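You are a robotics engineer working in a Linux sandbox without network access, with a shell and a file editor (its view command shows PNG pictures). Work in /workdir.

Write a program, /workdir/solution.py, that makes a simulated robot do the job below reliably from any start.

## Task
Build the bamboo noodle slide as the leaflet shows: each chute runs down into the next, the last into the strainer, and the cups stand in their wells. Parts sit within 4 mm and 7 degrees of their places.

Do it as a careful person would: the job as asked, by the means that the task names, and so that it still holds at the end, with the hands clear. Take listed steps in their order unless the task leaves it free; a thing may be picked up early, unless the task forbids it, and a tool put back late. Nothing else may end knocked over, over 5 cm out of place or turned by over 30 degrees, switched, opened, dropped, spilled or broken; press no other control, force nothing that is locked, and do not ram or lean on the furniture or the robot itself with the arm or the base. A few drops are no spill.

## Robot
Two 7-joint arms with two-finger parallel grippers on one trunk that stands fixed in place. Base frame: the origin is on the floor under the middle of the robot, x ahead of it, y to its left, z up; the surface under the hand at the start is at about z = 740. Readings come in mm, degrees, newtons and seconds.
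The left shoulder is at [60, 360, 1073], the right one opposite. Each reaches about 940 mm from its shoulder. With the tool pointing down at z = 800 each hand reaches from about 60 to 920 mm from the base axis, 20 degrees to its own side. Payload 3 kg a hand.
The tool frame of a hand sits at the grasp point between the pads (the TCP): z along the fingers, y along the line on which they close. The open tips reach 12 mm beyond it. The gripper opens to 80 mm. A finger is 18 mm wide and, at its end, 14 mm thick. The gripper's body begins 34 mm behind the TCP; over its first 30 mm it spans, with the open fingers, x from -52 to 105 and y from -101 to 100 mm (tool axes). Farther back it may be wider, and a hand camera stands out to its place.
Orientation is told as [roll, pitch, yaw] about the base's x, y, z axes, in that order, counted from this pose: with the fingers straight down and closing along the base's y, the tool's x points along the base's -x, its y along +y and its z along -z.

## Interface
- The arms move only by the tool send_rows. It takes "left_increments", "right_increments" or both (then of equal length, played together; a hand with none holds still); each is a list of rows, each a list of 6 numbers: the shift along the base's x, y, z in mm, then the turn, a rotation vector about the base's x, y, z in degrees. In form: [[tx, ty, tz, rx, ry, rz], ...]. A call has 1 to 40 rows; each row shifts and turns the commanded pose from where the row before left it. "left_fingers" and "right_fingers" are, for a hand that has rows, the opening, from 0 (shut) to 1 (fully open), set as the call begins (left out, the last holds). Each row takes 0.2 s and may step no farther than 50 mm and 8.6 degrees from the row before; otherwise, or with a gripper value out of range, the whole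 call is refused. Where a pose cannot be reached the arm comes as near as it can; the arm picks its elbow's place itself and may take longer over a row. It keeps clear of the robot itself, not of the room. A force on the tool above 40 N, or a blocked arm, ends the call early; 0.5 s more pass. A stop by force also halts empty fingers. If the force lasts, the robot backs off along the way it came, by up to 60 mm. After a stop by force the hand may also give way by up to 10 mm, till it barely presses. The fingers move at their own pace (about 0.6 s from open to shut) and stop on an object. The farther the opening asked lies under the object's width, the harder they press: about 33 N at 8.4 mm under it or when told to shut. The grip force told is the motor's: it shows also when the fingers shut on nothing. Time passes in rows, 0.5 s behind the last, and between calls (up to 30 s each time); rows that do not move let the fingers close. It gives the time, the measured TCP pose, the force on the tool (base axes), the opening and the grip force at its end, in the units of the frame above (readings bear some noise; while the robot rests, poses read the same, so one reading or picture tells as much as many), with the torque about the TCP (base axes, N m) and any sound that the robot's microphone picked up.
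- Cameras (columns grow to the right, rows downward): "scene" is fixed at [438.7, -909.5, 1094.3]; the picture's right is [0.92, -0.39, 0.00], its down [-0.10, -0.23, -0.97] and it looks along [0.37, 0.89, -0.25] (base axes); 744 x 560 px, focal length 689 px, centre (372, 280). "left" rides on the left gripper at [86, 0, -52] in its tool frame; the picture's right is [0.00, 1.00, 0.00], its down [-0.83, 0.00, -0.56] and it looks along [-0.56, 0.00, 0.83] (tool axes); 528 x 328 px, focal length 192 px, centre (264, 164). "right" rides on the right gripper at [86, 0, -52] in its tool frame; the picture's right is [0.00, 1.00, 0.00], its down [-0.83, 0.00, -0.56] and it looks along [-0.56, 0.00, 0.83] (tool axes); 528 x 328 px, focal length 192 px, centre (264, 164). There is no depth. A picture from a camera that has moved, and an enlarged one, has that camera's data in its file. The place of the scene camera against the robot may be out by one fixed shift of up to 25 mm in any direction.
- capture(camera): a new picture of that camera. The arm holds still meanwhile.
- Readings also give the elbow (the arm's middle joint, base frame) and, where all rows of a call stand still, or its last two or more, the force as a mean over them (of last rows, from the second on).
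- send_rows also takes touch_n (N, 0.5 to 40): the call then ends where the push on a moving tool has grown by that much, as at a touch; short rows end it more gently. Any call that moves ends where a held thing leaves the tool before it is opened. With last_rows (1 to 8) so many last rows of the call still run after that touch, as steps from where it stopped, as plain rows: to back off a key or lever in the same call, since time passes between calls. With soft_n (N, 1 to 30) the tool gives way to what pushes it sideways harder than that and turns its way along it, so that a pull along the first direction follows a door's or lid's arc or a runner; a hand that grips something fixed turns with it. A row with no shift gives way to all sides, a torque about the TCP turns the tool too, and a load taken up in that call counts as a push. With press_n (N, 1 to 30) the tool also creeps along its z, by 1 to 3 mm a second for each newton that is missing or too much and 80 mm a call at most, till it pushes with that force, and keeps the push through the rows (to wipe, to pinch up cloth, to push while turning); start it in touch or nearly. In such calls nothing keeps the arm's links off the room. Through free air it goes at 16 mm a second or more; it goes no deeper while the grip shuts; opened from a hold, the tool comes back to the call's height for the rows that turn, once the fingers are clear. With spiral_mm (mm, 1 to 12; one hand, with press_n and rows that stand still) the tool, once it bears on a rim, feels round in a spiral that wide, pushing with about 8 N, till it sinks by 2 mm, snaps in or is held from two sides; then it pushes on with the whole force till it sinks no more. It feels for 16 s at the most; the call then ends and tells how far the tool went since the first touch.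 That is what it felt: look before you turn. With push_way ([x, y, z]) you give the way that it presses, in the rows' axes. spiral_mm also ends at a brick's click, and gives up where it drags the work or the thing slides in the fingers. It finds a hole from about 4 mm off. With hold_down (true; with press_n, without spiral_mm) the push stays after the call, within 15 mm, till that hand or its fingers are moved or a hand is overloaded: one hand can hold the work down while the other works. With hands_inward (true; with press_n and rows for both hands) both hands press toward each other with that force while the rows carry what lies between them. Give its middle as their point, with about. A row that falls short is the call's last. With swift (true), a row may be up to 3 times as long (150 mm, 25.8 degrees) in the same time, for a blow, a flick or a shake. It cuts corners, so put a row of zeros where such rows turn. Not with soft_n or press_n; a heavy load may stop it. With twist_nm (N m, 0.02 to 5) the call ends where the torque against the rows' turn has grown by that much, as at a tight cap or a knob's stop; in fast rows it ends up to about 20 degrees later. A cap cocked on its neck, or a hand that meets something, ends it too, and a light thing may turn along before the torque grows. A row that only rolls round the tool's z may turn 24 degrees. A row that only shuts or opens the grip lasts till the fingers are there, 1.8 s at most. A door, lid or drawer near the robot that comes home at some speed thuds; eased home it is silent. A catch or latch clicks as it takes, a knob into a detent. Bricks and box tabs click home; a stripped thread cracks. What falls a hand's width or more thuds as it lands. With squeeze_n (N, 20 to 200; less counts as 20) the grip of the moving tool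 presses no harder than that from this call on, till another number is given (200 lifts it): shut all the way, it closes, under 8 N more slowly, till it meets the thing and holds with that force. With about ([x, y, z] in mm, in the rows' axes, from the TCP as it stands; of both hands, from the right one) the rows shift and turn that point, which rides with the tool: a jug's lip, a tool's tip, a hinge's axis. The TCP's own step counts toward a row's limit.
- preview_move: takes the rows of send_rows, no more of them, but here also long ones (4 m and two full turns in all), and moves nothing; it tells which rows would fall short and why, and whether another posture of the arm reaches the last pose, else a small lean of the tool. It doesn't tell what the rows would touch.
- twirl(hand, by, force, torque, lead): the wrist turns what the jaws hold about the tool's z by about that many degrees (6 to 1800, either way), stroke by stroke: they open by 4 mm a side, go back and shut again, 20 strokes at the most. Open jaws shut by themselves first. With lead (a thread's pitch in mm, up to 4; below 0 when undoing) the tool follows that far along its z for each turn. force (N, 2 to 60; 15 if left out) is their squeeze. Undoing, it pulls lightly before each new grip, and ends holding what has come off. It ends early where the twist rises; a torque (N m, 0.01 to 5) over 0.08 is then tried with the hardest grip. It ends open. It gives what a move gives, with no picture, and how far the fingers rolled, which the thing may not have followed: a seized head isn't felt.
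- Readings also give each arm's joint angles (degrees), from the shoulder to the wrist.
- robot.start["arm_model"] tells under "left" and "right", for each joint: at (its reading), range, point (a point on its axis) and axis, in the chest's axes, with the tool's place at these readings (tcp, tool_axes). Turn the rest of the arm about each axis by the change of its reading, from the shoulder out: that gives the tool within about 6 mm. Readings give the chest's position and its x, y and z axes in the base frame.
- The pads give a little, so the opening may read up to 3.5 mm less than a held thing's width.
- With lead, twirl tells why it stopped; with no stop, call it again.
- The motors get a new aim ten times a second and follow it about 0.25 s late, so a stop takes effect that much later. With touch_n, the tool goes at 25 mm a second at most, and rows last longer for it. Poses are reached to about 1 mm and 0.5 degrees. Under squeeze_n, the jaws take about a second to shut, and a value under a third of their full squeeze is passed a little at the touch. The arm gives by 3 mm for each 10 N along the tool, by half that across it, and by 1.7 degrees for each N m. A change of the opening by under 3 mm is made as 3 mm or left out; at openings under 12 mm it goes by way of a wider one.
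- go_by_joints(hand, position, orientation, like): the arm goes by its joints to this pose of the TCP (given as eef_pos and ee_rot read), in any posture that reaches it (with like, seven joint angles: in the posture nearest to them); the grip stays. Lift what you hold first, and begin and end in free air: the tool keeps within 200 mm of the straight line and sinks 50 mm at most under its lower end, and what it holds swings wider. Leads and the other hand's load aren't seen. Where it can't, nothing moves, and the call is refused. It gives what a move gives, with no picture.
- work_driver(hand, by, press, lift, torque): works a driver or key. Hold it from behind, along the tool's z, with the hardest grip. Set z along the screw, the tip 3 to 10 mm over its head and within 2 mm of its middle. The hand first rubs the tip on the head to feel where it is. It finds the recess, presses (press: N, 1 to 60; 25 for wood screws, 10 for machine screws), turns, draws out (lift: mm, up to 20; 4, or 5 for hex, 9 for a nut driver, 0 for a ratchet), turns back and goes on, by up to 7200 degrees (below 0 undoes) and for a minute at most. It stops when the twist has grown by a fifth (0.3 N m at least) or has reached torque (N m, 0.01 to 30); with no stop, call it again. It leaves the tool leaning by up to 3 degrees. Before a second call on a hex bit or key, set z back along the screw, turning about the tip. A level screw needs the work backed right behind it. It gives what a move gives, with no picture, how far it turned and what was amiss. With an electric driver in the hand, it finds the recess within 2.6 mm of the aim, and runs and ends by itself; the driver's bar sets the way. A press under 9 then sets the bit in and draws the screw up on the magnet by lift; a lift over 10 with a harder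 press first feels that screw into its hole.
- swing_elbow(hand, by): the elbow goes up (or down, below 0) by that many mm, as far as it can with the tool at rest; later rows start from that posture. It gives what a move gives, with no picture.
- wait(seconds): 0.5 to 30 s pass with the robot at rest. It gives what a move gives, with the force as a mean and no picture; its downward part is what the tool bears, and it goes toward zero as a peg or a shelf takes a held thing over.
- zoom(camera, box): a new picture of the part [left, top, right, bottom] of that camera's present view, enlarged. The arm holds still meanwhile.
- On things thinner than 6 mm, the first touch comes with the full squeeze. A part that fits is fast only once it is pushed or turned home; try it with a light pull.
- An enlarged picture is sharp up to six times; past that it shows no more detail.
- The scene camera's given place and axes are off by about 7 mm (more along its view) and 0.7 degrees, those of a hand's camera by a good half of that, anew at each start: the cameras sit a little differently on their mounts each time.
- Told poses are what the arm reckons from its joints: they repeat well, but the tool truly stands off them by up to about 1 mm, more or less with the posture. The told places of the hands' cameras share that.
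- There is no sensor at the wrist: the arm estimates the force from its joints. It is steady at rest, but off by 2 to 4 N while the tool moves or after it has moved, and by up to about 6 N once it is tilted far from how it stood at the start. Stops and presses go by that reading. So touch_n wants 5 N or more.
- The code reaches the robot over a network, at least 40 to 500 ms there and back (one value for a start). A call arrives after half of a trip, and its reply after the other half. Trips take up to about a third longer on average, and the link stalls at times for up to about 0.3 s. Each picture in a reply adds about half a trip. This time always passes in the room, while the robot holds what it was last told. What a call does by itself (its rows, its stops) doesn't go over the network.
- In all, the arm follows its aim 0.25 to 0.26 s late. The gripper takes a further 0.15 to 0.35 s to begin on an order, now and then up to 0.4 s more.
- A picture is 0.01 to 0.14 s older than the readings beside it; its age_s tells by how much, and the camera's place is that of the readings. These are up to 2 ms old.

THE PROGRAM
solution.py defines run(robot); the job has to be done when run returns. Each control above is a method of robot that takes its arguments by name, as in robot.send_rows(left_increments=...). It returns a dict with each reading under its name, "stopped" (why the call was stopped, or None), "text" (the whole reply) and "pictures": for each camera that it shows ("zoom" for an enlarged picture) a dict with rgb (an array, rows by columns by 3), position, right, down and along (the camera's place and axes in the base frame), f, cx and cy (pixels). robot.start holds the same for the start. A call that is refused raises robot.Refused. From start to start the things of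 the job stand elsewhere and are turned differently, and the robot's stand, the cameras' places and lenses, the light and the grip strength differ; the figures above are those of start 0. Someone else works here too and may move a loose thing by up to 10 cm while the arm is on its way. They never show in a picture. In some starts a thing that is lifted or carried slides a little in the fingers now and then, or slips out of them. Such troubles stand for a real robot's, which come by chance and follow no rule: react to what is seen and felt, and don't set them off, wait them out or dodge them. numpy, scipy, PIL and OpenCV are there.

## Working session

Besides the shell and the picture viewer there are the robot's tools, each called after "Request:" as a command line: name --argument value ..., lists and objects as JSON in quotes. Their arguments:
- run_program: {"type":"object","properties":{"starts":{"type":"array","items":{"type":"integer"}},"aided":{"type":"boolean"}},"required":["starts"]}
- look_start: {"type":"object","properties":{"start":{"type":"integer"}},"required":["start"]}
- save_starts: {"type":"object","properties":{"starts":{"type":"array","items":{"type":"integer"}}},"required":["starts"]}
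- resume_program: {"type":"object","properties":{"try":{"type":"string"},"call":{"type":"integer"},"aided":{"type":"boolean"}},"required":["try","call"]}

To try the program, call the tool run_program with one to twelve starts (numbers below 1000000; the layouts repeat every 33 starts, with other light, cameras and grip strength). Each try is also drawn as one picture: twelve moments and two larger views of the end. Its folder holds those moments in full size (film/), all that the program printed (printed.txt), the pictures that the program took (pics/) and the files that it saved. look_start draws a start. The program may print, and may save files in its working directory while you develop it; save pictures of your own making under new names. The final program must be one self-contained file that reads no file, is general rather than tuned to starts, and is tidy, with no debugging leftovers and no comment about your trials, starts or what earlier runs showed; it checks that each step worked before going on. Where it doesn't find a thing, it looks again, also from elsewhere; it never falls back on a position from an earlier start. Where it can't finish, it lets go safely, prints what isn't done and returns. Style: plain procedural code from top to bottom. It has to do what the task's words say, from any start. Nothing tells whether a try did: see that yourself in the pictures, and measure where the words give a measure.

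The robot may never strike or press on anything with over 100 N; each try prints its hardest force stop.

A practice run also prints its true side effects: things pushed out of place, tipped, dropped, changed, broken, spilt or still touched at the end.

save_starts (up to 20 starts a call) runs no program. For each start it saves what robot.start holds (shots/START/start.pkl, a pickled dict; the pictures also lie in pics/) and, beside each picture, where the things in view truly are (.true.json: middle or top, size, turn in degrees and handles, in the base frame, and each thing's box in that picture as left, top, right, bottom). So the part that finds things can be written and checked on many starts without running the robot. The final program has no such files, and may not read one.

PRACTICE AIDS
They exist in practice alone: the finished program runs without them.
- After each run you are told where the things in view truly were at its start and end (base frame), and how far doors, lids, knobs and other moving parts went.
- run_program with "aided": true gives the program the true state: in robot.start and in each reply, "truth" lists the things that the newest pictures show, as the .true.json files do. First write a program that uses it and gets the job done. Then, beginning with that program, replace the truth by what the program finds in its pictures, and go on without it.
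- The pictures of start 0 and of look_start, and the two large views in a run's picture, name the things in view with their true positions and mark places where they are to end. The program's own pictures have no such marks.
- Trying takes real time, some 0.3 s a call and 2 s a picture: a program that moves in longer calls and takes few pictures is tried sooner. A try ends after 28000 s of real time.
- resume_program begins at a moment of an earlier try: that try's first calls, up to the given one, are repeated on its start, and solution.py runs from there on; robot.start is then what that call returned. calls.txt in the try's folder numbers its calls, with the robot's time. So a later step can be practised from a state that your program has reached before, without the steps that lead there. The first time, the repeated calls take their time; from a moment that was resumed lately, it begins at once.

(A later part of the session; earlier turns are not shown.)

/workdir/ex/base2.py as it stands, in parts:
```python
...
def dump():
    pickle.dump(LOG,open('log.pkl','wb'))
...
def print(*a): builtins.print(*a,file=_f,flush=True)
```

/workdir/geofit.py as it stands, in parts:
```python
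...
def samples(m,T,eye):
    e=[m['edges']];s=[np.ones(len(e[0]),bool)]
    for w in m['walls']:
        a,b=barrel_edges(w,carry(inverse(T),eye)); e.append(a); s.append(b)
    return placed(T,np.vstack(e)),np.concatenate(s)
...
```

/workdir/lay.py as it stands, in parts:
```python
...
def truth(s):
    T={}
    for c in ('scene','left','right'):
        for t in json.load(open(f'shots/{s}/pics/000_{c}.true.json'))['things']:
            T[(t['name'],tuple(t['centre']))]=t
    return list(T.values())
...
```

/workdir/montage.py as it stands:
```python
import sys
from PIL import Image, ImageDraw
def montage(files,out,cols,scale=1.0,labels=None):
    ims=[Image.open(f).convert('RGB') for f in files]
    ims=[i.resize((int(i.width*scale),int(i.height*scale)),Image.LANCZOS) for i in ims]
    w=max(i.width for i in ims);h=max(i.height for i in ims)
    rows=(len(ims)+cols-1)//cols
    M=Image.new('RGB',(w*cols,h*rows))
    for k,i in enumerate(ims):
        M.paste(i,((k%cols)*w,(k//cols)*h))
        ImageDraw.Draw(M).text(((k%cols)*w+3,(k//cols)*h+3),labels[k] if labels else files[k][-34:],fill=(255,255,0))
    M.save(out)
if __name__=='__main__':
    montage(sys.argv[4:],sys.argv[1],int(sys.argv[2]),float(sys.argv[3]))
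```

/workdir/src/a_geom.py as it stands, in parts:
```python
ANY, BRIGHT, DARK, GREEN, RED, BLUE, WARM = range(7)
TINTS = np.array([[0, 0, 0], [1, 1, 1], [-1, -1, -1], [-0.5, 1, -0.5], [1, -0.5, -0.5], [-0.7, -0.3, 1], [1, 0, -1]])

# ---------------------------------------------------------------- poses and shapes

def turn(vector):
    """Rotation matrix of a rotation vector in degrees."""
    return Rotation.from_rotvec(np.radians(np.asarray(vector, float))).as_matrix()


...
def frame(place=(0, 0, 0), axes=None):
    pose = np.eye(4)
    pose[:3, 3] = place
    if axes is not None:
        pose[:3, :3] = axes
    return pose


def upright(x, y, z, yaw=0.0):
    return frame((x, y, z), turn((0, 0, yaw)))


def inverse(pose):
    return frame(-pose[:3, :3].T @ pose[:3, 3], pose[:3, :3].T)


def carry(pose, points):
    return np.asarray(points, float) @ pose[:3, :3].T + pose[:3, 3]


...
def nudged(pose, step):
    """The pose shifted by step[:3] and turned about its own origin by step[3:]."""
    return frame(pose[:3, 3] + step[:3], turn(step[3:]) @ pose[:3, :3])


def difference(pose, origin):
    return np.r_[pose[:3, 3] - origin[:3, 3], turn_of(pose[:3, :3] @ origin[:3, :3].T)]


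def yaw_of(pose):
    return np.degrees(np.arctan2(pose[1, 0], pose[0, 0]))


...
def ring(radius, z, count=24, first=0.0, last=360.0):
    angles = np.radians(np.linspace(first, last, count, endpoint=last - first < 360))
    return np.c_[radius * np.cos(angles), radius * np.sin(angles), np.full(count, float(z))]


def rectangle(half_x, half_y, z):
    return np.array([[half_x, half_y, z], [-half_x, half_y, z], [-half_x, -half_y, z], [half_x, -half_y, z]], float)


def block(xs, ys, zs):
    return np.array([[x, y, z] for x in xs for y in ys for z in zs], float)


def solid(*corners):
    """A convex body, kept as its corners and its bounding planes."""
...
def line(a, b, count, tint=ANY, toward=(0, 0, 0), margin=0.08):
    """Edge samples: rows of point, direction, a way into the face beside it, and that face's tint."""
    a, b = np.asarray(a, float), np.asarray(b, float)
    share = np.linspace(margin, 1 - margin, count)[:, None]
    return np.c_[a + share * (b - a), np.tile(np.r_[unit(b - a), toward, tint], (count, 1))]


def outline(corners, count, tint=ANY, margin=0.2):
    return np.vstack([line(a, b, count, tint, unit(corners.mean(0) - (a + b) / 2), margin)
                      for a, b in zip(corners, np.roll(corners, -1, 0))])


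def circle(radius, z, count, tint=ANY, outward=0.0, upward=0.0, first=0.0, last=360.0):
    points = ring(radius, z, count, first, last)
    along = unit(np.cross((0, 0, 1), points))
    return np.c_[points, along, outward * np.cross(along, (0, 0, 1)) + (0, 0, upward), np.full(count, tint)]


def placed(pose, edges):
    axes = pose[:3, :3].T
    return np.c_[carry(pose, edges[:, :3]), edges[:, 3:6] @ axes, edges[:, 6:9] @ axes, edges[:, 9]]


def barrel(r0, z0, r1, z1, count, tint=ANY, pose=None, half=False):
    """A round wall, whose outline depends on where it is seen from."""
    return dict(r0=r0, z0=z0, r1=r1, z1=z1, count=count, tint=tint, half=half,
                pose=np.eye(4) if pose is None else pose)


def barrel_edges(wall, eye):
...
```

View /tmp/m.png

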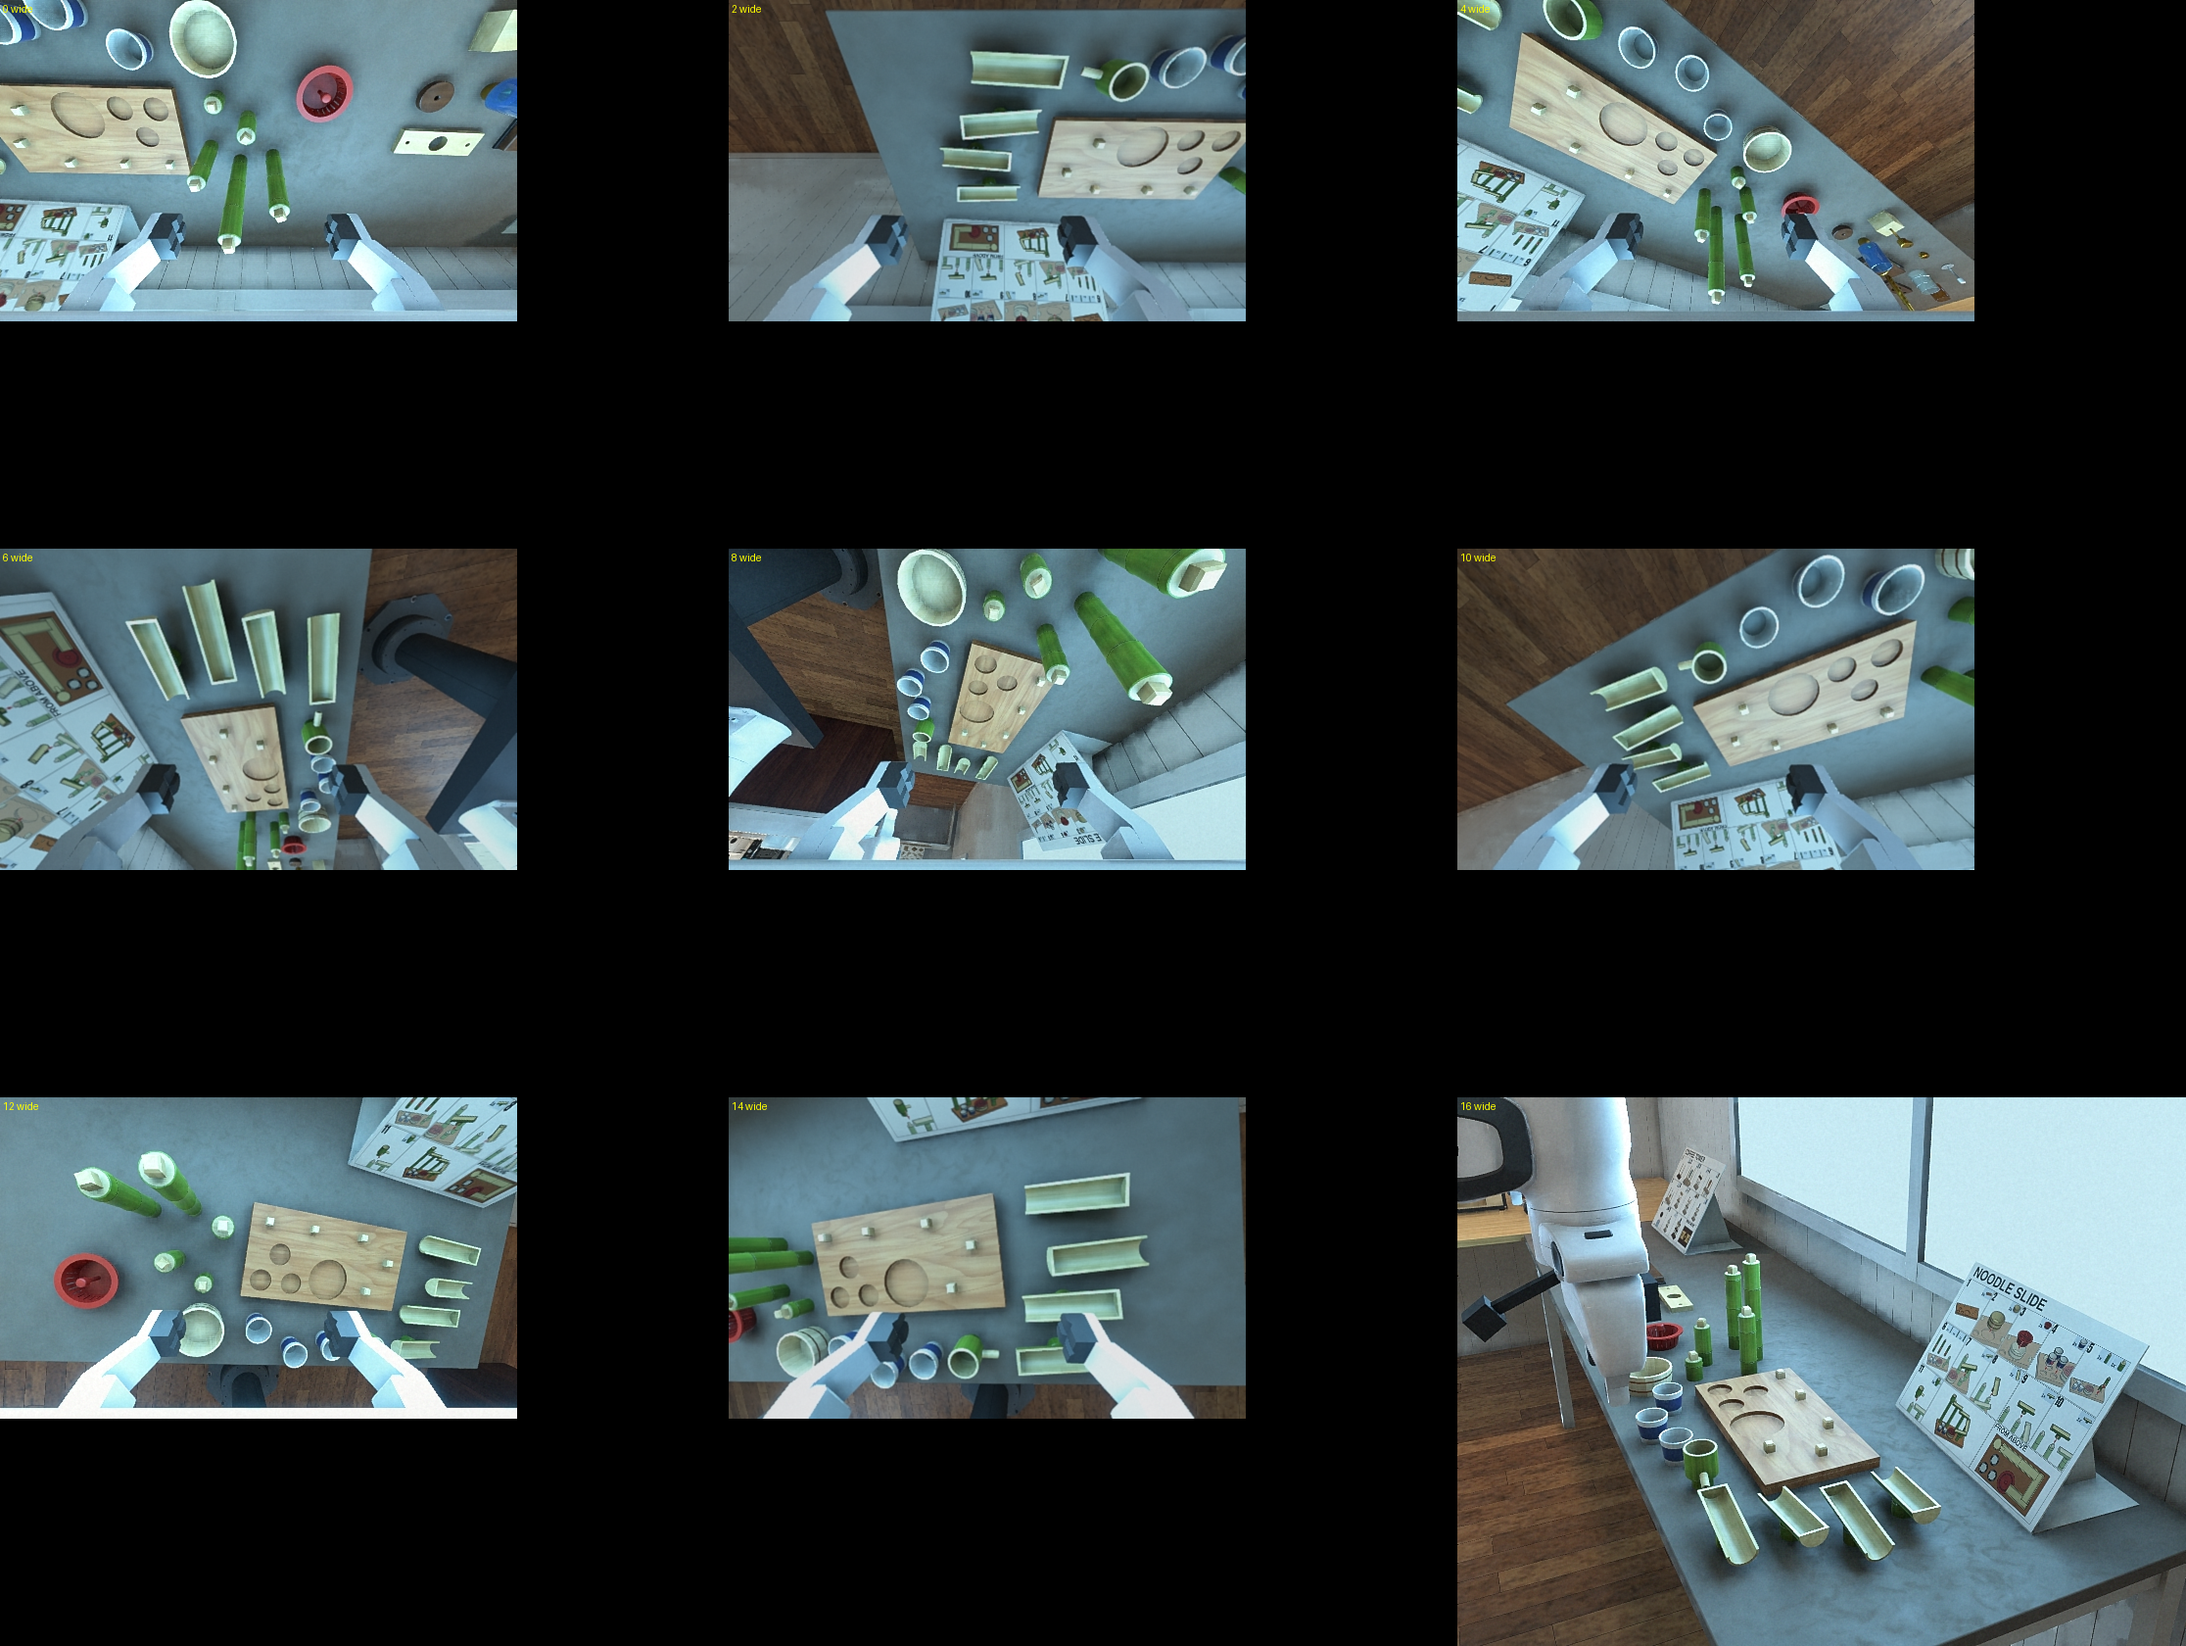

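```bash
mkdir -p /workdir/src && cd /workdir && cat > src/0_head.py <<'EOF'
"""Builds the bamboo noodle slide with two arms and their hand cameras.

The parts are found by fitting their edges to the pictures. Each one is taken with a grip that is
planned against reach and collisions, measured again in the fingers above its place, lowered by
touch and checked. Lengths are in mm, angles in degrees, poses are 4 x 4 matrices in the base frame.
"""
import cv2
import numpy as np
from scipy.spatial import ConvexHull
from scipy.spatial.transform import Rotation

EOF
python3 - <<'EOF'
s=open('/workdir/src/a_geom.py').read()
s=s.replace('''ANY, BRIGHT, DARK, GREEN, RED, BLUE, WARM = range(7)
TINTS = np.array([[0, 0, 0], [1, 1, 1], [-1, -1, -1], [-0.5, 1, -0.5], [1, -0.5, -0.5], [-0.7, -0.3, 1], [1, 0, -1]])

''','''ANY, BRIGHT, DARK, GREEN, RED, BLUE, WARM = range(7)
TINTS = np.array([[0, 0, 0], [0.33, 0.33, 0.33], [-0.33, -0.33, -0.33], [-0.3, 1, -0.7],
                  [1, -0.5, -0.5], [-0.7, -0.3, 1], [1, 0, -1]], np.float32)


''')
open('/workdir/src/a_geom.py','w').write(s)
EOF
cat > src/b_models.py <<'EOF'


# ---------------------------------------------------------------- the kit

PEG = 16.0
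POSTS = {"post %d" % (k + 1): 58.0 + 43.0 * k for k in range(5)}
BOARD_TOP = 22.0
WELL_FLOOR = 14.0
PEG_PLACES = [(99.0, -56.4), (144.0, 15.6), (67.0, 63.7), (-53.0, 63.7), (-153.0, 63.7)]
TUB_WELL = (4.0, -42.3)
CUP_WELLS = [(-83.0, -60.3), (-118.0, -0.3), (-152.0, -60.3)]
TROUGH = frame((0, 0, 41.4), turn((0, 97, 0)))
PIPE = frame((0, 0, 36.2), turn((0, 100.4, 0)))


def shell(r0, z0, r1, z1, first=0.0, last=360.0):
    """Points about 6 mm apart on a round wall."""
    steps = int(np.hypot(r1 - r0, z1 - z0) / 6) + 2
    return np.vstack([ring(r, z, int(r * np.radians(last - first) / 6) + 3, first, last)
                      for r, z in zip(np.linspace(r0, r1, steps), np.linspace(z0, z1, steps))])


def drum(r0, z0, r1, z1):
    return np.vstack([ring(r0, z0, 20), ring(r1, z1, 20)])


def spots(points, tint):
    return np.c_[points, np.full(len(points), tint)]


def peg_shape(z):
    foot, shoulder, top = rectangle(7.5, 7.5, z), rectangle(7.5, 7.5, z + 13), rectangle(5.5, 5.5, z + PEG)
    edges = [outline(foot, 3), outline(shoulder, 3), outline(top, 3, BRIGHT)]
    edges += [line(a, b, 3, margin=0.2) for a, b in zip(foot, shoulder)]
    return np.vstack(edges), np.vstack([foot, shoulder, top])


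def model(edges, walls, bodies, skin, colours, symmetry):
    """What is known of a part: its edges, round walls, convex bodies, surface points and coloured spots."""
    skin = np.vstack(skin)
    middle = (skin.min(0) + skin.max(0)) / 2
    return dict(edges=np.vstack(edges), walls=walls, solids=[solid(body) for body in bodies], skin=skin,
                spots=np.vstack(colours), symmetry=symmetry, middle=middle,
                radius=np.linalg.norm(skin - middle, axis=1).max())


def board_model():
    top, bottom = rectangle(190, 98.5, BOARD_TOP), rectangle(190, 98.5, 0)
    peg_edges, peg_body = peg_shape(BOARD_TOP)
    pegs = [frame((u, v, 0)) for u, v in PEG_PLACES]
    edges = [outline(top, 24, WARM, 0.03), placed(frame((*TUB_WELL, 0)), circle(47.2, BOARD_TOP, 48, BRIGHT, 1))]
    edges += [placed(frame((u, v, 0)), circle(23.5, BOARD_TOP, 24, BRIGHT, 1)) for u, v in CUP_WELLS]
    edges += [placed(peg, peg_edges) for peg in pegs]
    peg_bodies = [carry(peg, peg_body) for peg in pegs]
    return model(edges, [], [np.vstack([top, bottom])] + peg_bodies,
                 [outline(top, 40, margin=0)[:, :3], bottom] + peg_bodies,
                 [spots(block((-165, -80, 0, 80, 165), (-75, 30, 80), [BOARD_TOP]), WARM)], 360)


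def post_model(height):
    z = height - PEG
    peg_edges, peg_body = peg_shape(z)
    return model([peg_edges, circle(16.8, 0, 32, GREEN, 0, 1), circle(15.4, z, 32, BRIGHT, -1)],
                 [barrel(16.8, 0, 16.8, z, 16, GREEN)], [drum(16.8, 0, 16.8, z), peg_body],
                 [shell(17, 0, 17, z), peg_body],
                 [spots(block([0], [0], np.linspace(4, max(z - 40, 6), 5)), GREEN),
                  spots(block([0], [0], (z, z + 8, z + 14)), BRIGHT)], 90)


def cup_model():
    return model([circle(27, 47.4, 40, BRIGHT, -1), circle(24.35, 47.4, 40, BRIGHT, 1), circle(21, 0, 24),
                  circle(22.5, 11.7, 24, BLUE, 0, 1), circle(25.7, 36.9, 24, BLUE, 0, -1)],
                 [barrel(21, 0, 27, 47.4, 8)], [drum(21, 0, 27, 47.4)], [shell(21, 0, 27, 47.8)],
                 [spots(ring(25.7, 47.4, 8), BRIGHT)], 0)


def tub_model():
    return model([circle(49.2, 43.9, 48, BRIGHT, -1), circle(45.5, 43.9, 48, BRIGHT, 1), circle(45.1, 0, 40, WARM, 0, 1)],
                 [barrel(45.1, 0, 49.2, 43.9, 8, WARM)], [drum(45.1, 0, 49.2, 43.9)], [shell(45.1, 0, 49.2, 43.9)],
                 [spots(ring(47.3, 43.9, 10), BRIGHT)], 0)


def strainer_model():
    return model([circle(49.5, 34.7, 48, RED, -1), circle(38.9, 34.7, 48, BRIGHT, 1), circle(33.5, 0, 32, RED, 0, 1)],
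                 [barrel(33.5, 0, 39.9, 32.7, 8, RED), barrel(8, 39, 8, 48, 4)],
                 [drum(33.5, 0, 39.9, 32.7), drum(49.5, 32.7, 49.5, 34.7), drum(8, 38, 8, 50)],
                 [shell(33.5, 0, 39.9, 32.7), shell(40, 34.7, 49.5, 34.7), shell(8, 38, 8, 50)],
                 [spots(ring(44, 34.7, 10), RED)], 0)


def chute_model():
    outer, inner, back, front, wall = 22.1, 18.2, -69.75, 70.4, 4.1
    edges = [line((0, -outer, back), (0, outer, back), 8, BRIGHT, (0, 0, 1)),
             line((0, -inner, back + wall), (0, inner, back + wall), 8, BRIGHT, (0, 0, -1)),
             circle(outer, back, 12, WARM, -1, 0, -80, 80), circle(outer, front, 12, ANY, 0, 0, -80, 80),
             circle(inner, front, 12, BRIGHT, 0, -1, -80, 80)]
    for side in (1, -1):
        edges += [line((0, side * outer, back), (0, side * outer, front), 16, BRIGHT, (0, -side, 0), 0.04),
                  line((0, side * inner, back + wall), (0, side * inner, front), 16, BRIGHT, (0, side, 0), 0.04)]
    trough = np.vstack([ring(outer, back, 11, -90, 90), ring(outer, front, 11, -90, 90)])
    return model([placed(TROUGH, np.vstack(edges)), circle(16.8, 0, 24, GREEN, 0, 1)],
                 [barrel(outer, back, outer, front, 14, GREEN, TROUGH, True), barrel(16.8, 0, 16.8, 20, 5, GREEN)],
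                 [carry(TROUGH, trough), drum(16.8, 0, 16.8, 22)],
                 [carry(TROUGH, shell(outer, back, outer, front, -90, 90)), shell(16.8, 0, 16.8, 20),
                  carry(TROUGH, block([0], (-12, 0, 12), [back]))],
                 [spots(carry(TROUGH, block([0], (-17, 17), (-60, -20, 20, 60))), BRIGHT)], 360)


def spout_model():
    return model([circle(26, 66.2, 40, BRIGHT, -1), circle(22.3, 66.2, 40, BRIGHT, 1), circle(26, 21.7, 32, GREEN, 0, 1),
                  circle(16.8, 0, 24, GREEN, 0, 1), placed(PIPE, circle(6.2, 54, 12, BRIGHT, 0, -1))]
                 + [placed(PIPE, line((0, y, 30), (0, y, 54), 8, BRIGHT, (0, -y, 0))) for y in (-6.2, 6.2)],
                 [barrel(26, 21.7, 26, 66.2, 8, GREEN), barrel(16.8, 0, 16.8, 21.7, 4, GREEN),
                  barrel(6.2, 28, 6.2, 54, 8, BRIGHT, PIPE)],
                 [drum(26, 21.7, 26, 66.2), drum(16.8, 0, 16.8, 21.7), carry(PIPE, drum(5.8, 20, 5.8, 54))],
                 [shell(26, 21.7, 26, 66.2), shell(16.8, 0, 16.8, 21.7), carry(PIPE, shell(6.2, 26, 6.2, 54))],
                 [spots(ring(24.2, 66.2, 6), BRIGHT), spots(carry(PIPE, block([0], [0], (40, 48))), BRIGHT),
                  spots(block([0], [0], (5, 20)), GREEN)], 360)


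MODELS = dict(board=board_model(), cup=cup_model(), tub=tub_model(), strainer=strainer_model(),
              chute=chute_model(), spout=spout_model(), **{name: post_model(POSTS[name]) for name in POSTS})


# ---------------------------------------------------------------- the hand

def finger_bodies(opening):
    """The two fingers in the tool frame, each as a tip and a shank."""
    bodies = []
    for side in (1, -1):
        inner = opening / 2
        tip = block((-9, 9), (side * inner, side * (inner + 14)), (-7, 12))
        shank = np.vstack([block((-9, 9), (side * (inner + 7), side * (inner + 15)), [0]),
                           block((-10.5, 10.5), (side * (inner + 12), side * (inner + 30)), [-25]),
                           block((-10.5, 10.5), (side * (inner + 5), side * (inner + 30)), [-34])])
        bodies += [tip, shank]
    return bodies


PALM = np.vstack([block((-22, 22), (-101, 101), [-34]), block((-32, 32), (-103, 103), (-75, -102))])
EOF
cat > src/c_vision.py <<'EOF'


# ---------------------------------------------------------------- pictures

def view_of(picture, hand, tool, opening, mount, shake):
    """A picture with what is needed to read it. Pictures from one standpoint share their shake."""
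    left, _, right = np.linalg.svd(np.c_[picture["right"], picture["down"], picture["along"]])
    image = cv2.GaussianBlur(np.asarray(picture["rgb"], np.float32), (0, 0), 0.8)
    bodies = finger_bodies(opening) + [PALM]
    return dict(hand=hand, told=frame(picture["position"], left @ right), mount=mount, shake=shake, f=picture["f"],
                centre=np.array([picture["cx"] - 0.5, picture["cy"] - 0.5]), size=np.array(image.shape[1::-1]),
                logs=np.log(image + 12), blinds=[(tool, solid(body)) for body in bodies])


def lens_of(view):
    """The true pose of the camera: the told one, with its mount's error and this standpoint's own."""
    return nudged(view["told"] @ frame(view["mount"][:3], turn(view["mount"][3:])), view["shake"])


def project(view, points):
    seen = carry(inverse(lens_of(view)), points)
    depth = np.maximum(seen[..., 2:], 1e-3)
    pixels = seen[..., :2] / depth * view["f"] + view["centre"]
    inside = (depth[..., 0] > 15) & (pixels > 3).all(-1) & (pixels < view["size"] - 4).all(-1)
    return pixels, depth[..., 0], inside


def hidden(points, eye, bodies, margin=-0.25):
    """Which points lie behind one of the convex bodies, seen from the eye."""
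    covered = np.zeros(len(points), bool)
    rays = points - eye
    lengths = np.linalg.norm(rays, axis=1)
    for pose, body in bodies:
        middle = carry(pose, body["middle"]) - eye
        along = np.clip(rays @ middle / lengths ** 2, 0, 1)
        near = ~covered & (np.linalg.norm(rays * along[:, None] - middle, axis=1) < body["radius"] + margin + 1)
        if near.any():
            normals = body["planes"][:, :3] @ pose[:3, :3].T
            offsets = body["planes"][:, 3] - normals @ pose[:3, 3] - margin
            at_point, at_eye = points[near] @ normals.T + offsets, normals @ eye + offsets
            crossing = at_point / np.where(at_point == at_eye, 1e-9, at_point - at_eye)
            enters = np.where(at_point > 0, np.where(at_eye > 0, 2, crossing), 0).max(1)
            leaves = np.where((at_eye > 0) & (at_point <= 0), crossing, 1).min(1)
            covered[near] = enters < leaves
    return covered


def bodies_of(things):
    return [(thing["pose"], body) for thing in things for body in MODELS[thing["kind"]]["solids"]]


def visible_edges(thing, view, others):
    """The thing's edge samples that this view should show, in the thing's own frame."""
    shape, pose, eye = MODELS[thing["kind"]], thing["pose"], lens_of(view)[:3, 3]
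    walls = [barrel_edges(wall, carry(inverse(pose), eye)) for wall in shape["walls"]]
    edges = np.vstack([shape["edges"]] + [samples[seen] for samples, seen in walls])
    edges = edges[project(view, carry(pose, edges[:, :3]))[2]]
    if len(edges):
        edges = edges[~hidden(carry(pose, edges[:, :3]), eye, bodies_of([thing]))]
    if len(edges):
        points = carry(pose, edges[:, :3])
        around = bodies_of([other for other in others if other is not thing])
        edges = edges[~(hidden(points, eye, around) | hidden(points, eye, view["blinds"], 1.5))]
    return edges


def measure_edges(view, edges, span):
    """For edge samples in the base frame: how far off the picture's edge is (pixels), its contrast,
    and the pixels that a sample moves across itself for each mm along the base's axes."""
    lens = lens_of(view)
    pixels, depth, _ = project(view, edges[:, :3])
    sheet = np.cross(edges[:, :3] - lens[:3, 3], edges[:, 3:6])
    sheet *= np.where((sheet * edges[:, 6:9]).sum(1) < 0, -1, 1)[:, None]
    normal = sheet @ lens[:3, :2]
    length = np.maximum(np.linalg.norm(normal, axis=1, keepdims=True), 1e-6)
    normal, gain = normal / length, sheet / length * (view["f"] / depth)[:, None]
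    reach = int(np.clip(span * view["f"] / np.median(depth), 3, 40))
    steps = np.arange(-reach - 1, reach + 2)
    profile = 0
    for aside in (-1.3, 0, 1.3):
        path = (pixels + aside * normal[:, ::-1] * (1, -1))[:, None] + steps[None, :, None] * normal[:, None]
        profile = profile + cv2.remap(view["logs"], path.astype(np.float32), None, cv2.INTER_LINEAR,
                                      borderMode=cv2.BORDER_REPLICATE) / 3
    light = np.exp(profile)
    slope = np.linalg.norm(light[:, 2:] - light[:, :-2], axis=2)
    change = profile[:, 2:] - profile[:, :-2]
    fitting = (change * TINTS[edges[:, 9].astype(int)][:, None]).sum(2) >= 0
    peak = np.zeros(slope.shape, bool)
    peak[:, 1:-1] = (slope[:, 1:-1] >= slope[:, 2:]) & (slope[:, 1:-1] >= slope[:, :-2])
    contrast = np.linalg.norm(change, axis=2) * (peak & fitting)
    merit = np.sqrt(np.minimum(contrast, 0.5)) * np.exp(-2.0 * (steps[1:-1] / reach) ** 2)
    best, rows = merit.argmax(1).clip(1, 2 * reach - 1), np.arange(len(edges))
    before, top, after = slope[rows, best - 1], slope[rows, best], slope[rows, best + 1]
    between = np.clip(0.5 * (before - after) / np.minimum(before - 2 * top + after, -1e-6), -0.5, 0.5)
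    return steps[1:-1][best] + between, contrast[rows, best], gain


def adjust(groups, views, others, spans, shake=None, mount=None):
    """Fits poses to the pictures' edges, searching the given spans (mm) in turn. Each group is a list of
    things that move as one, with how far it may be off (6 values). Shakes and mounts are fitted too if
    their leeway is given."""
    shakes = list({id(view["shake"]): view["shake"] for view in views}.values()) if shake is not None else []
    mounts = list({id(view["mount"]): view["mount"] for view in views}.values()) if mount is not None else []
    slot = {id(values): 6 * (len(groups) + k) for k, values in enumerate(shakes + mounts)}
    leeway = np.concatenate([free for _, free in groups] + [shake] * len(shakes) + [mount] * len(mounts))
    moved = np.concatenate([np.zeros(6 * len(groups))] + shakes + mounts)
    around = list({id(thing): thing for thing in others + [t for things, _ in groups for t in things]}.values())
    for round_, span in enumerate(spans):
        if round_ % 3 == 0:
            shown = [(k, thing, view, visible_edges(thing, view, around))
                     for k, (things, _) in enumerate(groups) for thing in things for view in views]
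        weights, pull = np.diag(1 / leeway ** 2), -moved / leeway ** 2
        pivots = [carry(things[0]["pose"], MODELS[things[0]["kind"]]["middle"]) for things, _ in groups]
        for k, thing, view, edges in shown:
            if len(edges) < 6:
                continue
            edges, lens = placed(thing["pose"], edges), lens_of(view)
            miss, contrast, gain = measure_edges(view, edges, span)
            rates = np.zeros((len(edges), len(moved)))
            rates[:, 6 * k:6 * k + 6] = np.c_[gain, np.radians(np.cross(edges[:, :3] - pivots[k], gain))]
            swing = np.radians(np.cross(edges[:, :3] - lens[:3, 3], gain))
            if shakes:
                rates[:, slot[id(view["shake"])]:][:, :6] = -np.c_[gain, swing]
            if mounts:
                rates[:, slot[id(view["mount"])]:][:, :6] = -np.c_[gain @ lens[:3, :3], swing @ lens[:3, :3]]
            scale = np.maximum(0.7, 0.4 * span * np.linalg.norm(gain, axis=1))
            trust = np.clip(contrast / 0.12 - 0.25, 0, 1) / ((1 + (miss / scale) ** 2) * np.maximum(scale, 1.2)) ** 2
            weights += rates.T @ (rates * trust[:, None])
            pull += rates.T @ (trust * miss)
        step = np.linalg.solve(weights, pull)
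        moved += step
        for k, (things, _) in enumerate(groups):
            motion = nudged(frame(pivots[k]), step[6 * k:6 * k + 6]) @ frame(-pivots[k])
            for thing in things:
                thing["pose"] = motion @ thing["pose"]
        for values in shakes + mounts:
            values += step[slot[id(values)]:][:6]


def support(thing, views, others, within=0.6):
    """The share of the thing's visible, tinted edges that the pictures bear out, and their number."""
    hits = count = 0
    for view in views:
        edges = visible_edges(thing, view, others)
        edges = edges[edges[:, 9] != ANY]
        if len(edges) >= 6:
            miss, contrast, gain = measure_edges(view, placed(thing["pose"], edges), 2 * within)
            hits += ((np.abs(miss) < np.maximum(0.8, within * np.linalg.norm(gain, axis=1))) & (contrast > 0.06)).sum()
            count += len(edges)
    return hits / max(count, 1), count


# ---------------------------------------------------------------- searching

def clues_of(view, table):
    """Maps of each tint against the table's colour, and of its edges in eight directions."""
    if "clues" not in view:
        pixels, _, inside = project(view, block(range(580, 1000, 20), range(-440, 460, 20), [table]))
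        columns, rows = pixels[inside].round().astype(int).T
        plain = view["logs"][rows, columns] if inside.sum() > 30 else view["logs"].reshape(-1, 3)
        tinted = (view["logs"] - np.median(plain, axis=0)) @ TINTS.T
        colours = np.clip(tinted / np.float32([1, 0.35, 0.35, 0.45, 0.6, 0.4, 0.35]), 0, 1)
        across, down = (cv2.Sobel(tinted, cv2.CV_32F, *order, scale=0.25) for order in ((1, 0), (0, 1)))
        slope, heading = np.hypot(across, down), np.arctan2(down, across)
        strength = np.clip(slope / np.float32([1, 0.22, 0.22, 0.2, 0.25, 0.2, 0.12]), 0, 1)
        edges = [(255 * strength * np.clip(4 * np.cos(heading - k * np.pi / 4) - 2.7, 0, 1)).astype(np.uint8)
                 for k in range(8)]
        free = np.ones(view["size"][::-1], np.uint8)
        for pose, body in view["blinds"][:4]:
            cv2.fillConvexPoly(free, cv2.convexHull(project(view, carry(pose, body["corners"]))[0].astype(np.int32)), 0)
        view["clues"] = dict(colours=cv2.dilate(colours, np.ones((3, 3))), free=cv2.erode(free, np.ones((5, 5))), edges={},
                             sharp=edges)
    return view["clues"]


def look_up(view, clues, points):
    """Rows and columns of points in the camera's frame, and which of them are in plain sight."""
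    depth = np.maximum(points[..., 2], 1)
    columns = (points[..., 0] / depth * view["f"] + view["centre"][0] + 0.5).astype(np.int32)
    rows = (points[..., 1] / depth * view["f"] + view["centre"][1] + 0.5).astype(np.int32)
    seen = (depth > 15) & (columns >= 0) & (rows >= 0) & (columns < view["size"][0]) & (rows < view["size"][1])
    rows, columns = rows * seen, columns * seen
    return rows, columns, seen & (clues["free"][rows, columns] > 0)


def likeness(kind, poses, views, table, slack=None):
    """For many poses at once, how well the colours fit, or with a slack (mm) how well the edges do."""
    marks = MODELS[kind]["spots"]
    if slack is not None:
        marks = MODELS[kind]["edges"][MODELS[kind]["edges"][:, 9] != ANY]
        marks = marks[::max(1, len(marks) // 45)]
    marks, tints = marks.astype(np.float32), marks[:, -1].astype(int)
    total, count = np.zeros(len(poses)), np.zeros(len(poses))
    for view in views:
        clues = clues_of(view, table)
        local = (inverse(lens_of(view)) @ poses).astype(np.float32)
        axes = local[:, :3, :3].transpose(0, 2, 1)
        points = marks[:, :3] @ axes + local[:, None, :3, 3]
        rows, columns, seen = look_up(view, clues, points)
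        if not seen.any():
            continue
        if slack is None:
            values = clues["colours"][rows, columns, tints]
        else:
            width = 2 * int(min(slack * view["f"] / np.median(points[..., 2][seen]) + 0.3, 12)) + 1
            if width not in clues["edges"]:
                clues["edges"][width] = np.stack([cv2.dilate(layer, np.ones((width, width))) for layer in clues["sharp"]])
            sheet = np.cross(points, marks[:, 3:6] @ axes)
            sheet *= np.sign((sheet * (marks[:, 6:9] @ axes)).sum(2, keepdims=True))
            heading = np.round(np.arctan2(sheet[..., 1], sheet[..., 0]) * 4 / np.pi).astype(int) % 8
            values = clues["edges"][width][heading, rows, columns, tints] / 255
        total += (values * seen).sum(1)
        count += seen.sum(1)
    return total / (count + 0.4 * len(marks))


def scattered(pose, pivot, steps):
    """Many poses: the given one, shifted and turned about a point by each row of steps."""
    poses = np.tile(np.eye(4), (len(steps), 1, 1))
    turns = Rotation.from_rotvec(np.radians(steps[:, 3:])).as_matrix()
    poses[:, :3, :3] = turns @ pose[:3, :3]
    poses[:, :3, 3] = turns @ (pose[:3, 3] - pivot) + pivot + steps[:, :3]
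    return poses


def polish(kind, pose, views, table, leeway, slacks, tries=200):
    """Random search round a pose, narrowing as it goes."""
    chance = np.random.default_rng(0)
    for k, slack in enumerate(slacks):
        steps = chance.normal(size=(tries, 6)) * leeway * 0.6 ** k
        steps[0] = 0
        poses = scattered(pose, carry(pose, MODELS[kind]["middle"]), steps)
        scores = likeness(kind, poses, views, table, slack) + 0.3 * likeness(kind, poses, views, table)
        pose = poses[scores.argmax()]
    return pose, scores.max()


def candidates(kind, rest, area, views, table, most):
    """The likeliest places within area (x from, to, y from, to) for a thing that rests in the given way."""
    shape = MODELS[kind]
    pitch = 16 if shape["radius"] > 150 else 6
    round_ = shape["symmetry"] <= 90 and abs(rest[2, 2]) > 0.99
    yaws = [0] if round_ else range(0, 360, 6 if shape["radius"] > 150 else 12)
    places = block(np.arange(area[0], area[1], pitch), np.arange(area[2], area[3], pitch), [table])
    poses = []
    for yaw in yaws:
        turned = np.tile(upright(0, 0, 0, yaw) @ rest, (len(places), 1, 1))
        turned[:, :3, 3] += places
        scores = likeness(kind, turned, views, table)
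        order = np.argsort(-scores)[:3000 if round_ else 400]
        poses.append(turned[order[scores[order] > 0.35]])
    poses = np.concatenate(poses)
    if not len(poses):
        return []
    scores = likeness(kind, poses, views, table, 0.6 * pitch) + 0.3 * likeness(kind, poses, views, table)
    middles = poses[:, :3, :3] @ shape["middle"] + poses[:, :3, 3]
    found = []
    while len(found) < most and scores.max() > 0.3:
        best = scores.argmax()
        leeway = np.array([0.6 * pitch, 0.6 * pitch, 0, 0, 0, 0 if round_ else 3 if pitch > 6 else 6])
        found.append(polish(kind, poses[best], views, table, leeway, (0.6 * pitch, 0.4 * pitch, 1.5, 1)))
        same_way = (poses[:, :3, :3] * poses[best, :3, :3]).sum((1, 2)) > 2
        scores[(np.linalg.norm(middles - middles[best], axis=1) < 4 * pitch) & same_way] = 0
    return sorted(found, key=lambda entry: -entry[1])
EOF
cat > lib.py <<'EOF'
import glob,pickle,time,sys,json,os
os.environ['OPENBLAS_NUM_THREADS']='1'
from PIL import Image
for f in sorted(glob.glob('/workdir/src/[0-9a-y]*.py')): exec(compile(open(f).read(),f,'exec'))
from montage import montage
np.set_printoptions(suppress=True,linewidth=170,precision=2)
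NM={'noodle slide board':'board','shortest bamboo post':'post 1','short bamboo post':'post 2','medium bamboo post':'post 3','tall bamboo post':'post 4','tallest bamboo post':'post 5','bamboo chute':'chute','bamboo water spout':'spout','wooden tub':'tub','red strainer':'strainer','dipping cup':'cup'}
def true_things(s):
    from lay import truth
    out=[]
    for t in truth(s):
        k=NM[t['name']]; T=upright(*t['centre'][:2],740,t['yaw'])
        if k=='spout': T=T@frame((-14,0,0))
        if k=='chute': T=T@frame((-1,0,0))
        out.append(dict(kind=k,pose=T))
    return out
def tool_of(r,h): return frame(r[h+'_eef_pos'],Rotation.from_euler('xyz',r[h+'_ee_rot'],degrees=True).as_matrix()@np.diag([-1.,1,-1]))
def load_views(path,scene=False):
    L=pickle.load(open(path,'rb')); mounts={h:np.zeros(6) for h in('left','right','scene')}; shakes={}; V=[]
    for tag,rep,r in L:
        h=rep['camera']
        if h=='scene' and not scene: continue
        p=list(rep['pictures'].values())[0]; hh='left' if h=='scene' else h
        v=view_of(p,h,tool_of(r,hh),r[hh+'_opening'],mounts[h],shakes.setdefault((h,tuple(np.round(p['position']))),np.zeros(6))); v['tag']=tag; v['rgb']=p['rgb']; v['r']=r; V.append(v)
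    return V,mounts
def overlay(view,things,scale=1,bodies=()):
    im=np.ascontiguousarray(view['rgb'] if 'rgb' in view else np.clip(np.exp(view['logs'])-12,0,255).astype(np.uint8))
    im=cv2.resize(im,None,fx=scale,fy=scale,interpolation=cv2.INTER_CUBIC)
    f=lambda p:tuple(int(x) for x in ((p+.5)*scale-.5)*8)
    for t in things:
        e=visible_edges(t,view,things)
        if len(e)==0: continue
        e=placed(t['pose'],e); miss,c,g=measure_edges(view,e,1.2); ok=(abs(miss)<np.maximum(.8,.6*np.linalg.norm(g,axis=1)))&(c>.06)
        for p,o in zip(project(view,e[:,:3])[0],ok): cv2.circle(im,f(p),8,(255,0,255) if o else (255,160,0),-1,cv2.LINE_AA,3)
    for pose,b in bodies:
        px,d,_=project(view,carry(pose,b['corners']))
        if (d>5).all(): cv2.polylines(im,[cv2.convexHull((((px+.5)*scale-.5)).astype(np.int32))],True,(255,255,0),1)
    return im
def show(ims,out='/tmp/m.png',cols=2):
    h=max(i.shape[0] for i in ims); w=max(i.shape[1] for i in ims); rows=-(-len(ims)//cols); M=np.zeros((h*rows,w*cols,3),np.uint8)
    for k,i in enumerate(ims): M[k//cols*h:k//cols*h+i.shape[0],k%cols*w:k%cols*w+i.shape[1]]=i
    Image.fromarray(M).save(out)
EOF
cat > t1.py <<'EOF'
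from lib import *
for s in map(int,sys.argv[1:]):
    V,mounts=load_views(f'runs/006_start{s}/log.pkl'); W=[v for v in V if v['tag']=='wide']; T=true_things(s)
    t0=time.time()
    c=candidates('board',np.eye(4),(600,1000,-300,300),W,740,4); t1=time.time()
    print(s,[(p[:2,3].round(0).tolist(),round(yaw_of(p)),round(sc,2)) for p,sc in c],round(t1-t0,1))
    B=dict(kind='board',pose=c[0][0])
    adjust([([B],np.array([20,20,2,.01,.01,5.]))],V,[],(10,10,8,6,5,4,3,2,1.5,1,1),np.array([.4,.4,.4,.06,.06,.06]),np.array([4,4,4,.5,.5,.5]))
    tb=[t for t in T if t['kind']=='board'][0]
    print('  ',difference(B['pose'],tb['pose']),support(B,V,[]),mounts['left'],mounts['right'],np.std([v['shake'] for v in W],0),round(time.time()-t1,1))
    pickle.dump((B,[(v['mount'],v['shake']) for v in V]),open(f'/tmp/cal{s}.pkl','wb'))
show([overlay(v,T,1,v['blinds']) for v in (V[0],V[1],V[12],V[14])])
EOF
python3 t1.py 1 2 5 8 10 11 12 14
```

```text
1 [([790.0, -15.0], -91, np.float64(0.77)), ([792.0, -13.0], 90, np.float64(0.54)), ([796.0, 78.0], -91, np.float64(0.42)), ([787.0, -191.0], 86, np.float64(0.4))] 2.6
   [-0.78 -0.41  1.62 -0.01 -0.    0.16] (np.float64(0.8463942307692308), 4160) [ 0.72  2.72 -6.46  0.21  0.5  -0.33] [ 2.9   2.82  0.85 -0.19 -0.47  0.03] [0.18 0.55 0.08 0.06 0.03 0.04] 0.3
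2 [([782.0, -2.0], -91, np.float64(0.81)), ([780.0, -1.0], 90, np.float64(0.55)), ([698.0, 119.0], 176, np.float64(0.4)), ([794.0, 119.0], -101, np.float64(0.37))] 2.0
   [ 0.38 -0.48  0.54 -0.   -0.01  0.17] (np.float64(0.8557552209810587), 4118) [-1.57 -0.83 -0.74  0.23  0.23 -0.13] [ 2.5   5.37  2.7   0.25 -0.02  0.01] [0.11 0.1  0.07 0.02 0.02 0.01] 0.3
5 [([797.0, -6.0], -93, np.float64(0.8)), ([797.0, -5.0], 88, np.float64(0.52)), ([805.0, 66.0], -92, np.float64(0.43)), ([787.0, -173.0], 85, np.float64(0.41))] 1.9
   [ 0.35  0.07  1.08 -0.   -0.    0.35] (np.float64(0.8365338454152664), 4166) [ 0.36  1.8   2.86 -0.21 -0.02  0.07] [-0.16  3.04 -0.8  -0.06 -0.07  0.09] [0.04 0.18 0.08 0.03 0.01 0.01] 0.3
8 [([806.0, -4.0], -95, np.float64(0.86)), ([808.0, -6.0], 86, np.float64(0.56)), ([814.0, 98.0], -94, np.float64(0.43)), ([820.0, 228.0], 88, np.float64(0.4))] 1.9
   [-0.27  0.04 -0.23 -0.   -0.    0.2 ] (np.float64(0.8485136741973841), 4205) [-1.61  2.8  -0.18  0.12  0.26 -0.14] [ 0.4   2.44 -2.34  0.23  0.18  0.07] [0.07 0.08 0.05 0.01 0.01 0.01] 0.3
10 [([770.0, -13.0], -88, np.float64(0.61)), ([770.0, -8.0], 92, np.float64(0.49)), ([772.0, -184.0], 89, np.float64(0.4)), ([681.0, 83.0], -179, np.float64(0.37))] 1.9
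   [-0.29 -0.15 -0.74 -0.    0.    0.1 ] (np.float64(0.8205315776639844), 4101) [ 3.68 -0.44  1.96  0.47  0.3  -0.17] [-2.3   3.38  5.26 -0.28  0.25 -0.12] [0.09 0.11 0.07 0.02 0.01 0.01] 0.3
11 [([782.0, -14.0], -87, np.float64(0.71)), ([781.0, -12.0], 93, np.float64(0.49)), ([775.0, 84.0], -90, np.float64(0.39)), ([929.0, -257.0], 97, np.float64(0.3))] 1.8
   [-0.38 -1.04  0.57 -0.01 -0.   -0.26] (np.float64(0.8390444015444015), 4144) [-0.94 -3.63  7.72  0.12  0.07  0.19] [ 1.42  1.74  0.77  0.22  0.15 -0.06] [0.11 0.08 0.1  0.02 0.02 0.02] 0.3
12 [([769.0, -13.0], -92, np.float64(0.83)), ([768.0, -13.0], 89, np.float64(0.52)), ([684.0, 99.0], 175, np.float64(0.39)), ([679.0, -10.0], -90, np.float64(0.38))] 1.8
   [ 0.22  0.8  -0.79  0.   -0.   -0.31] (np.float64(0.8530474584437485), 4151) [-2.95  0.52  3.11  0.31  0.22 -0.15] [-1.6   0.91 -8.98  0.17  0.01 -0.16] [0.06 0.08 0.06 0.01 0.01 0.01] 0.3
14 [([784.0, -24.0], -88, np.float64(0.82)), ([783.0, -24.0], 93, np.float64(0.52)), ([786.0, -196.0], 87, np.float64(0.41)), ([781.0, 75.0], -88, np.float64(0.41))] 2.0
   [ 0.07  0.8   1.22  0.   -0.   -0.19] (np.float64(0.859840232389252), 4131) [ 0.44  4.02 -2.25  0.18  0.42 -0.23] [ 0.95  2.03 -3.97 -0.11 -0.11 -0.01] [0.09 0.51 0.13 0.07 0.02 0.02] 0.3
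```

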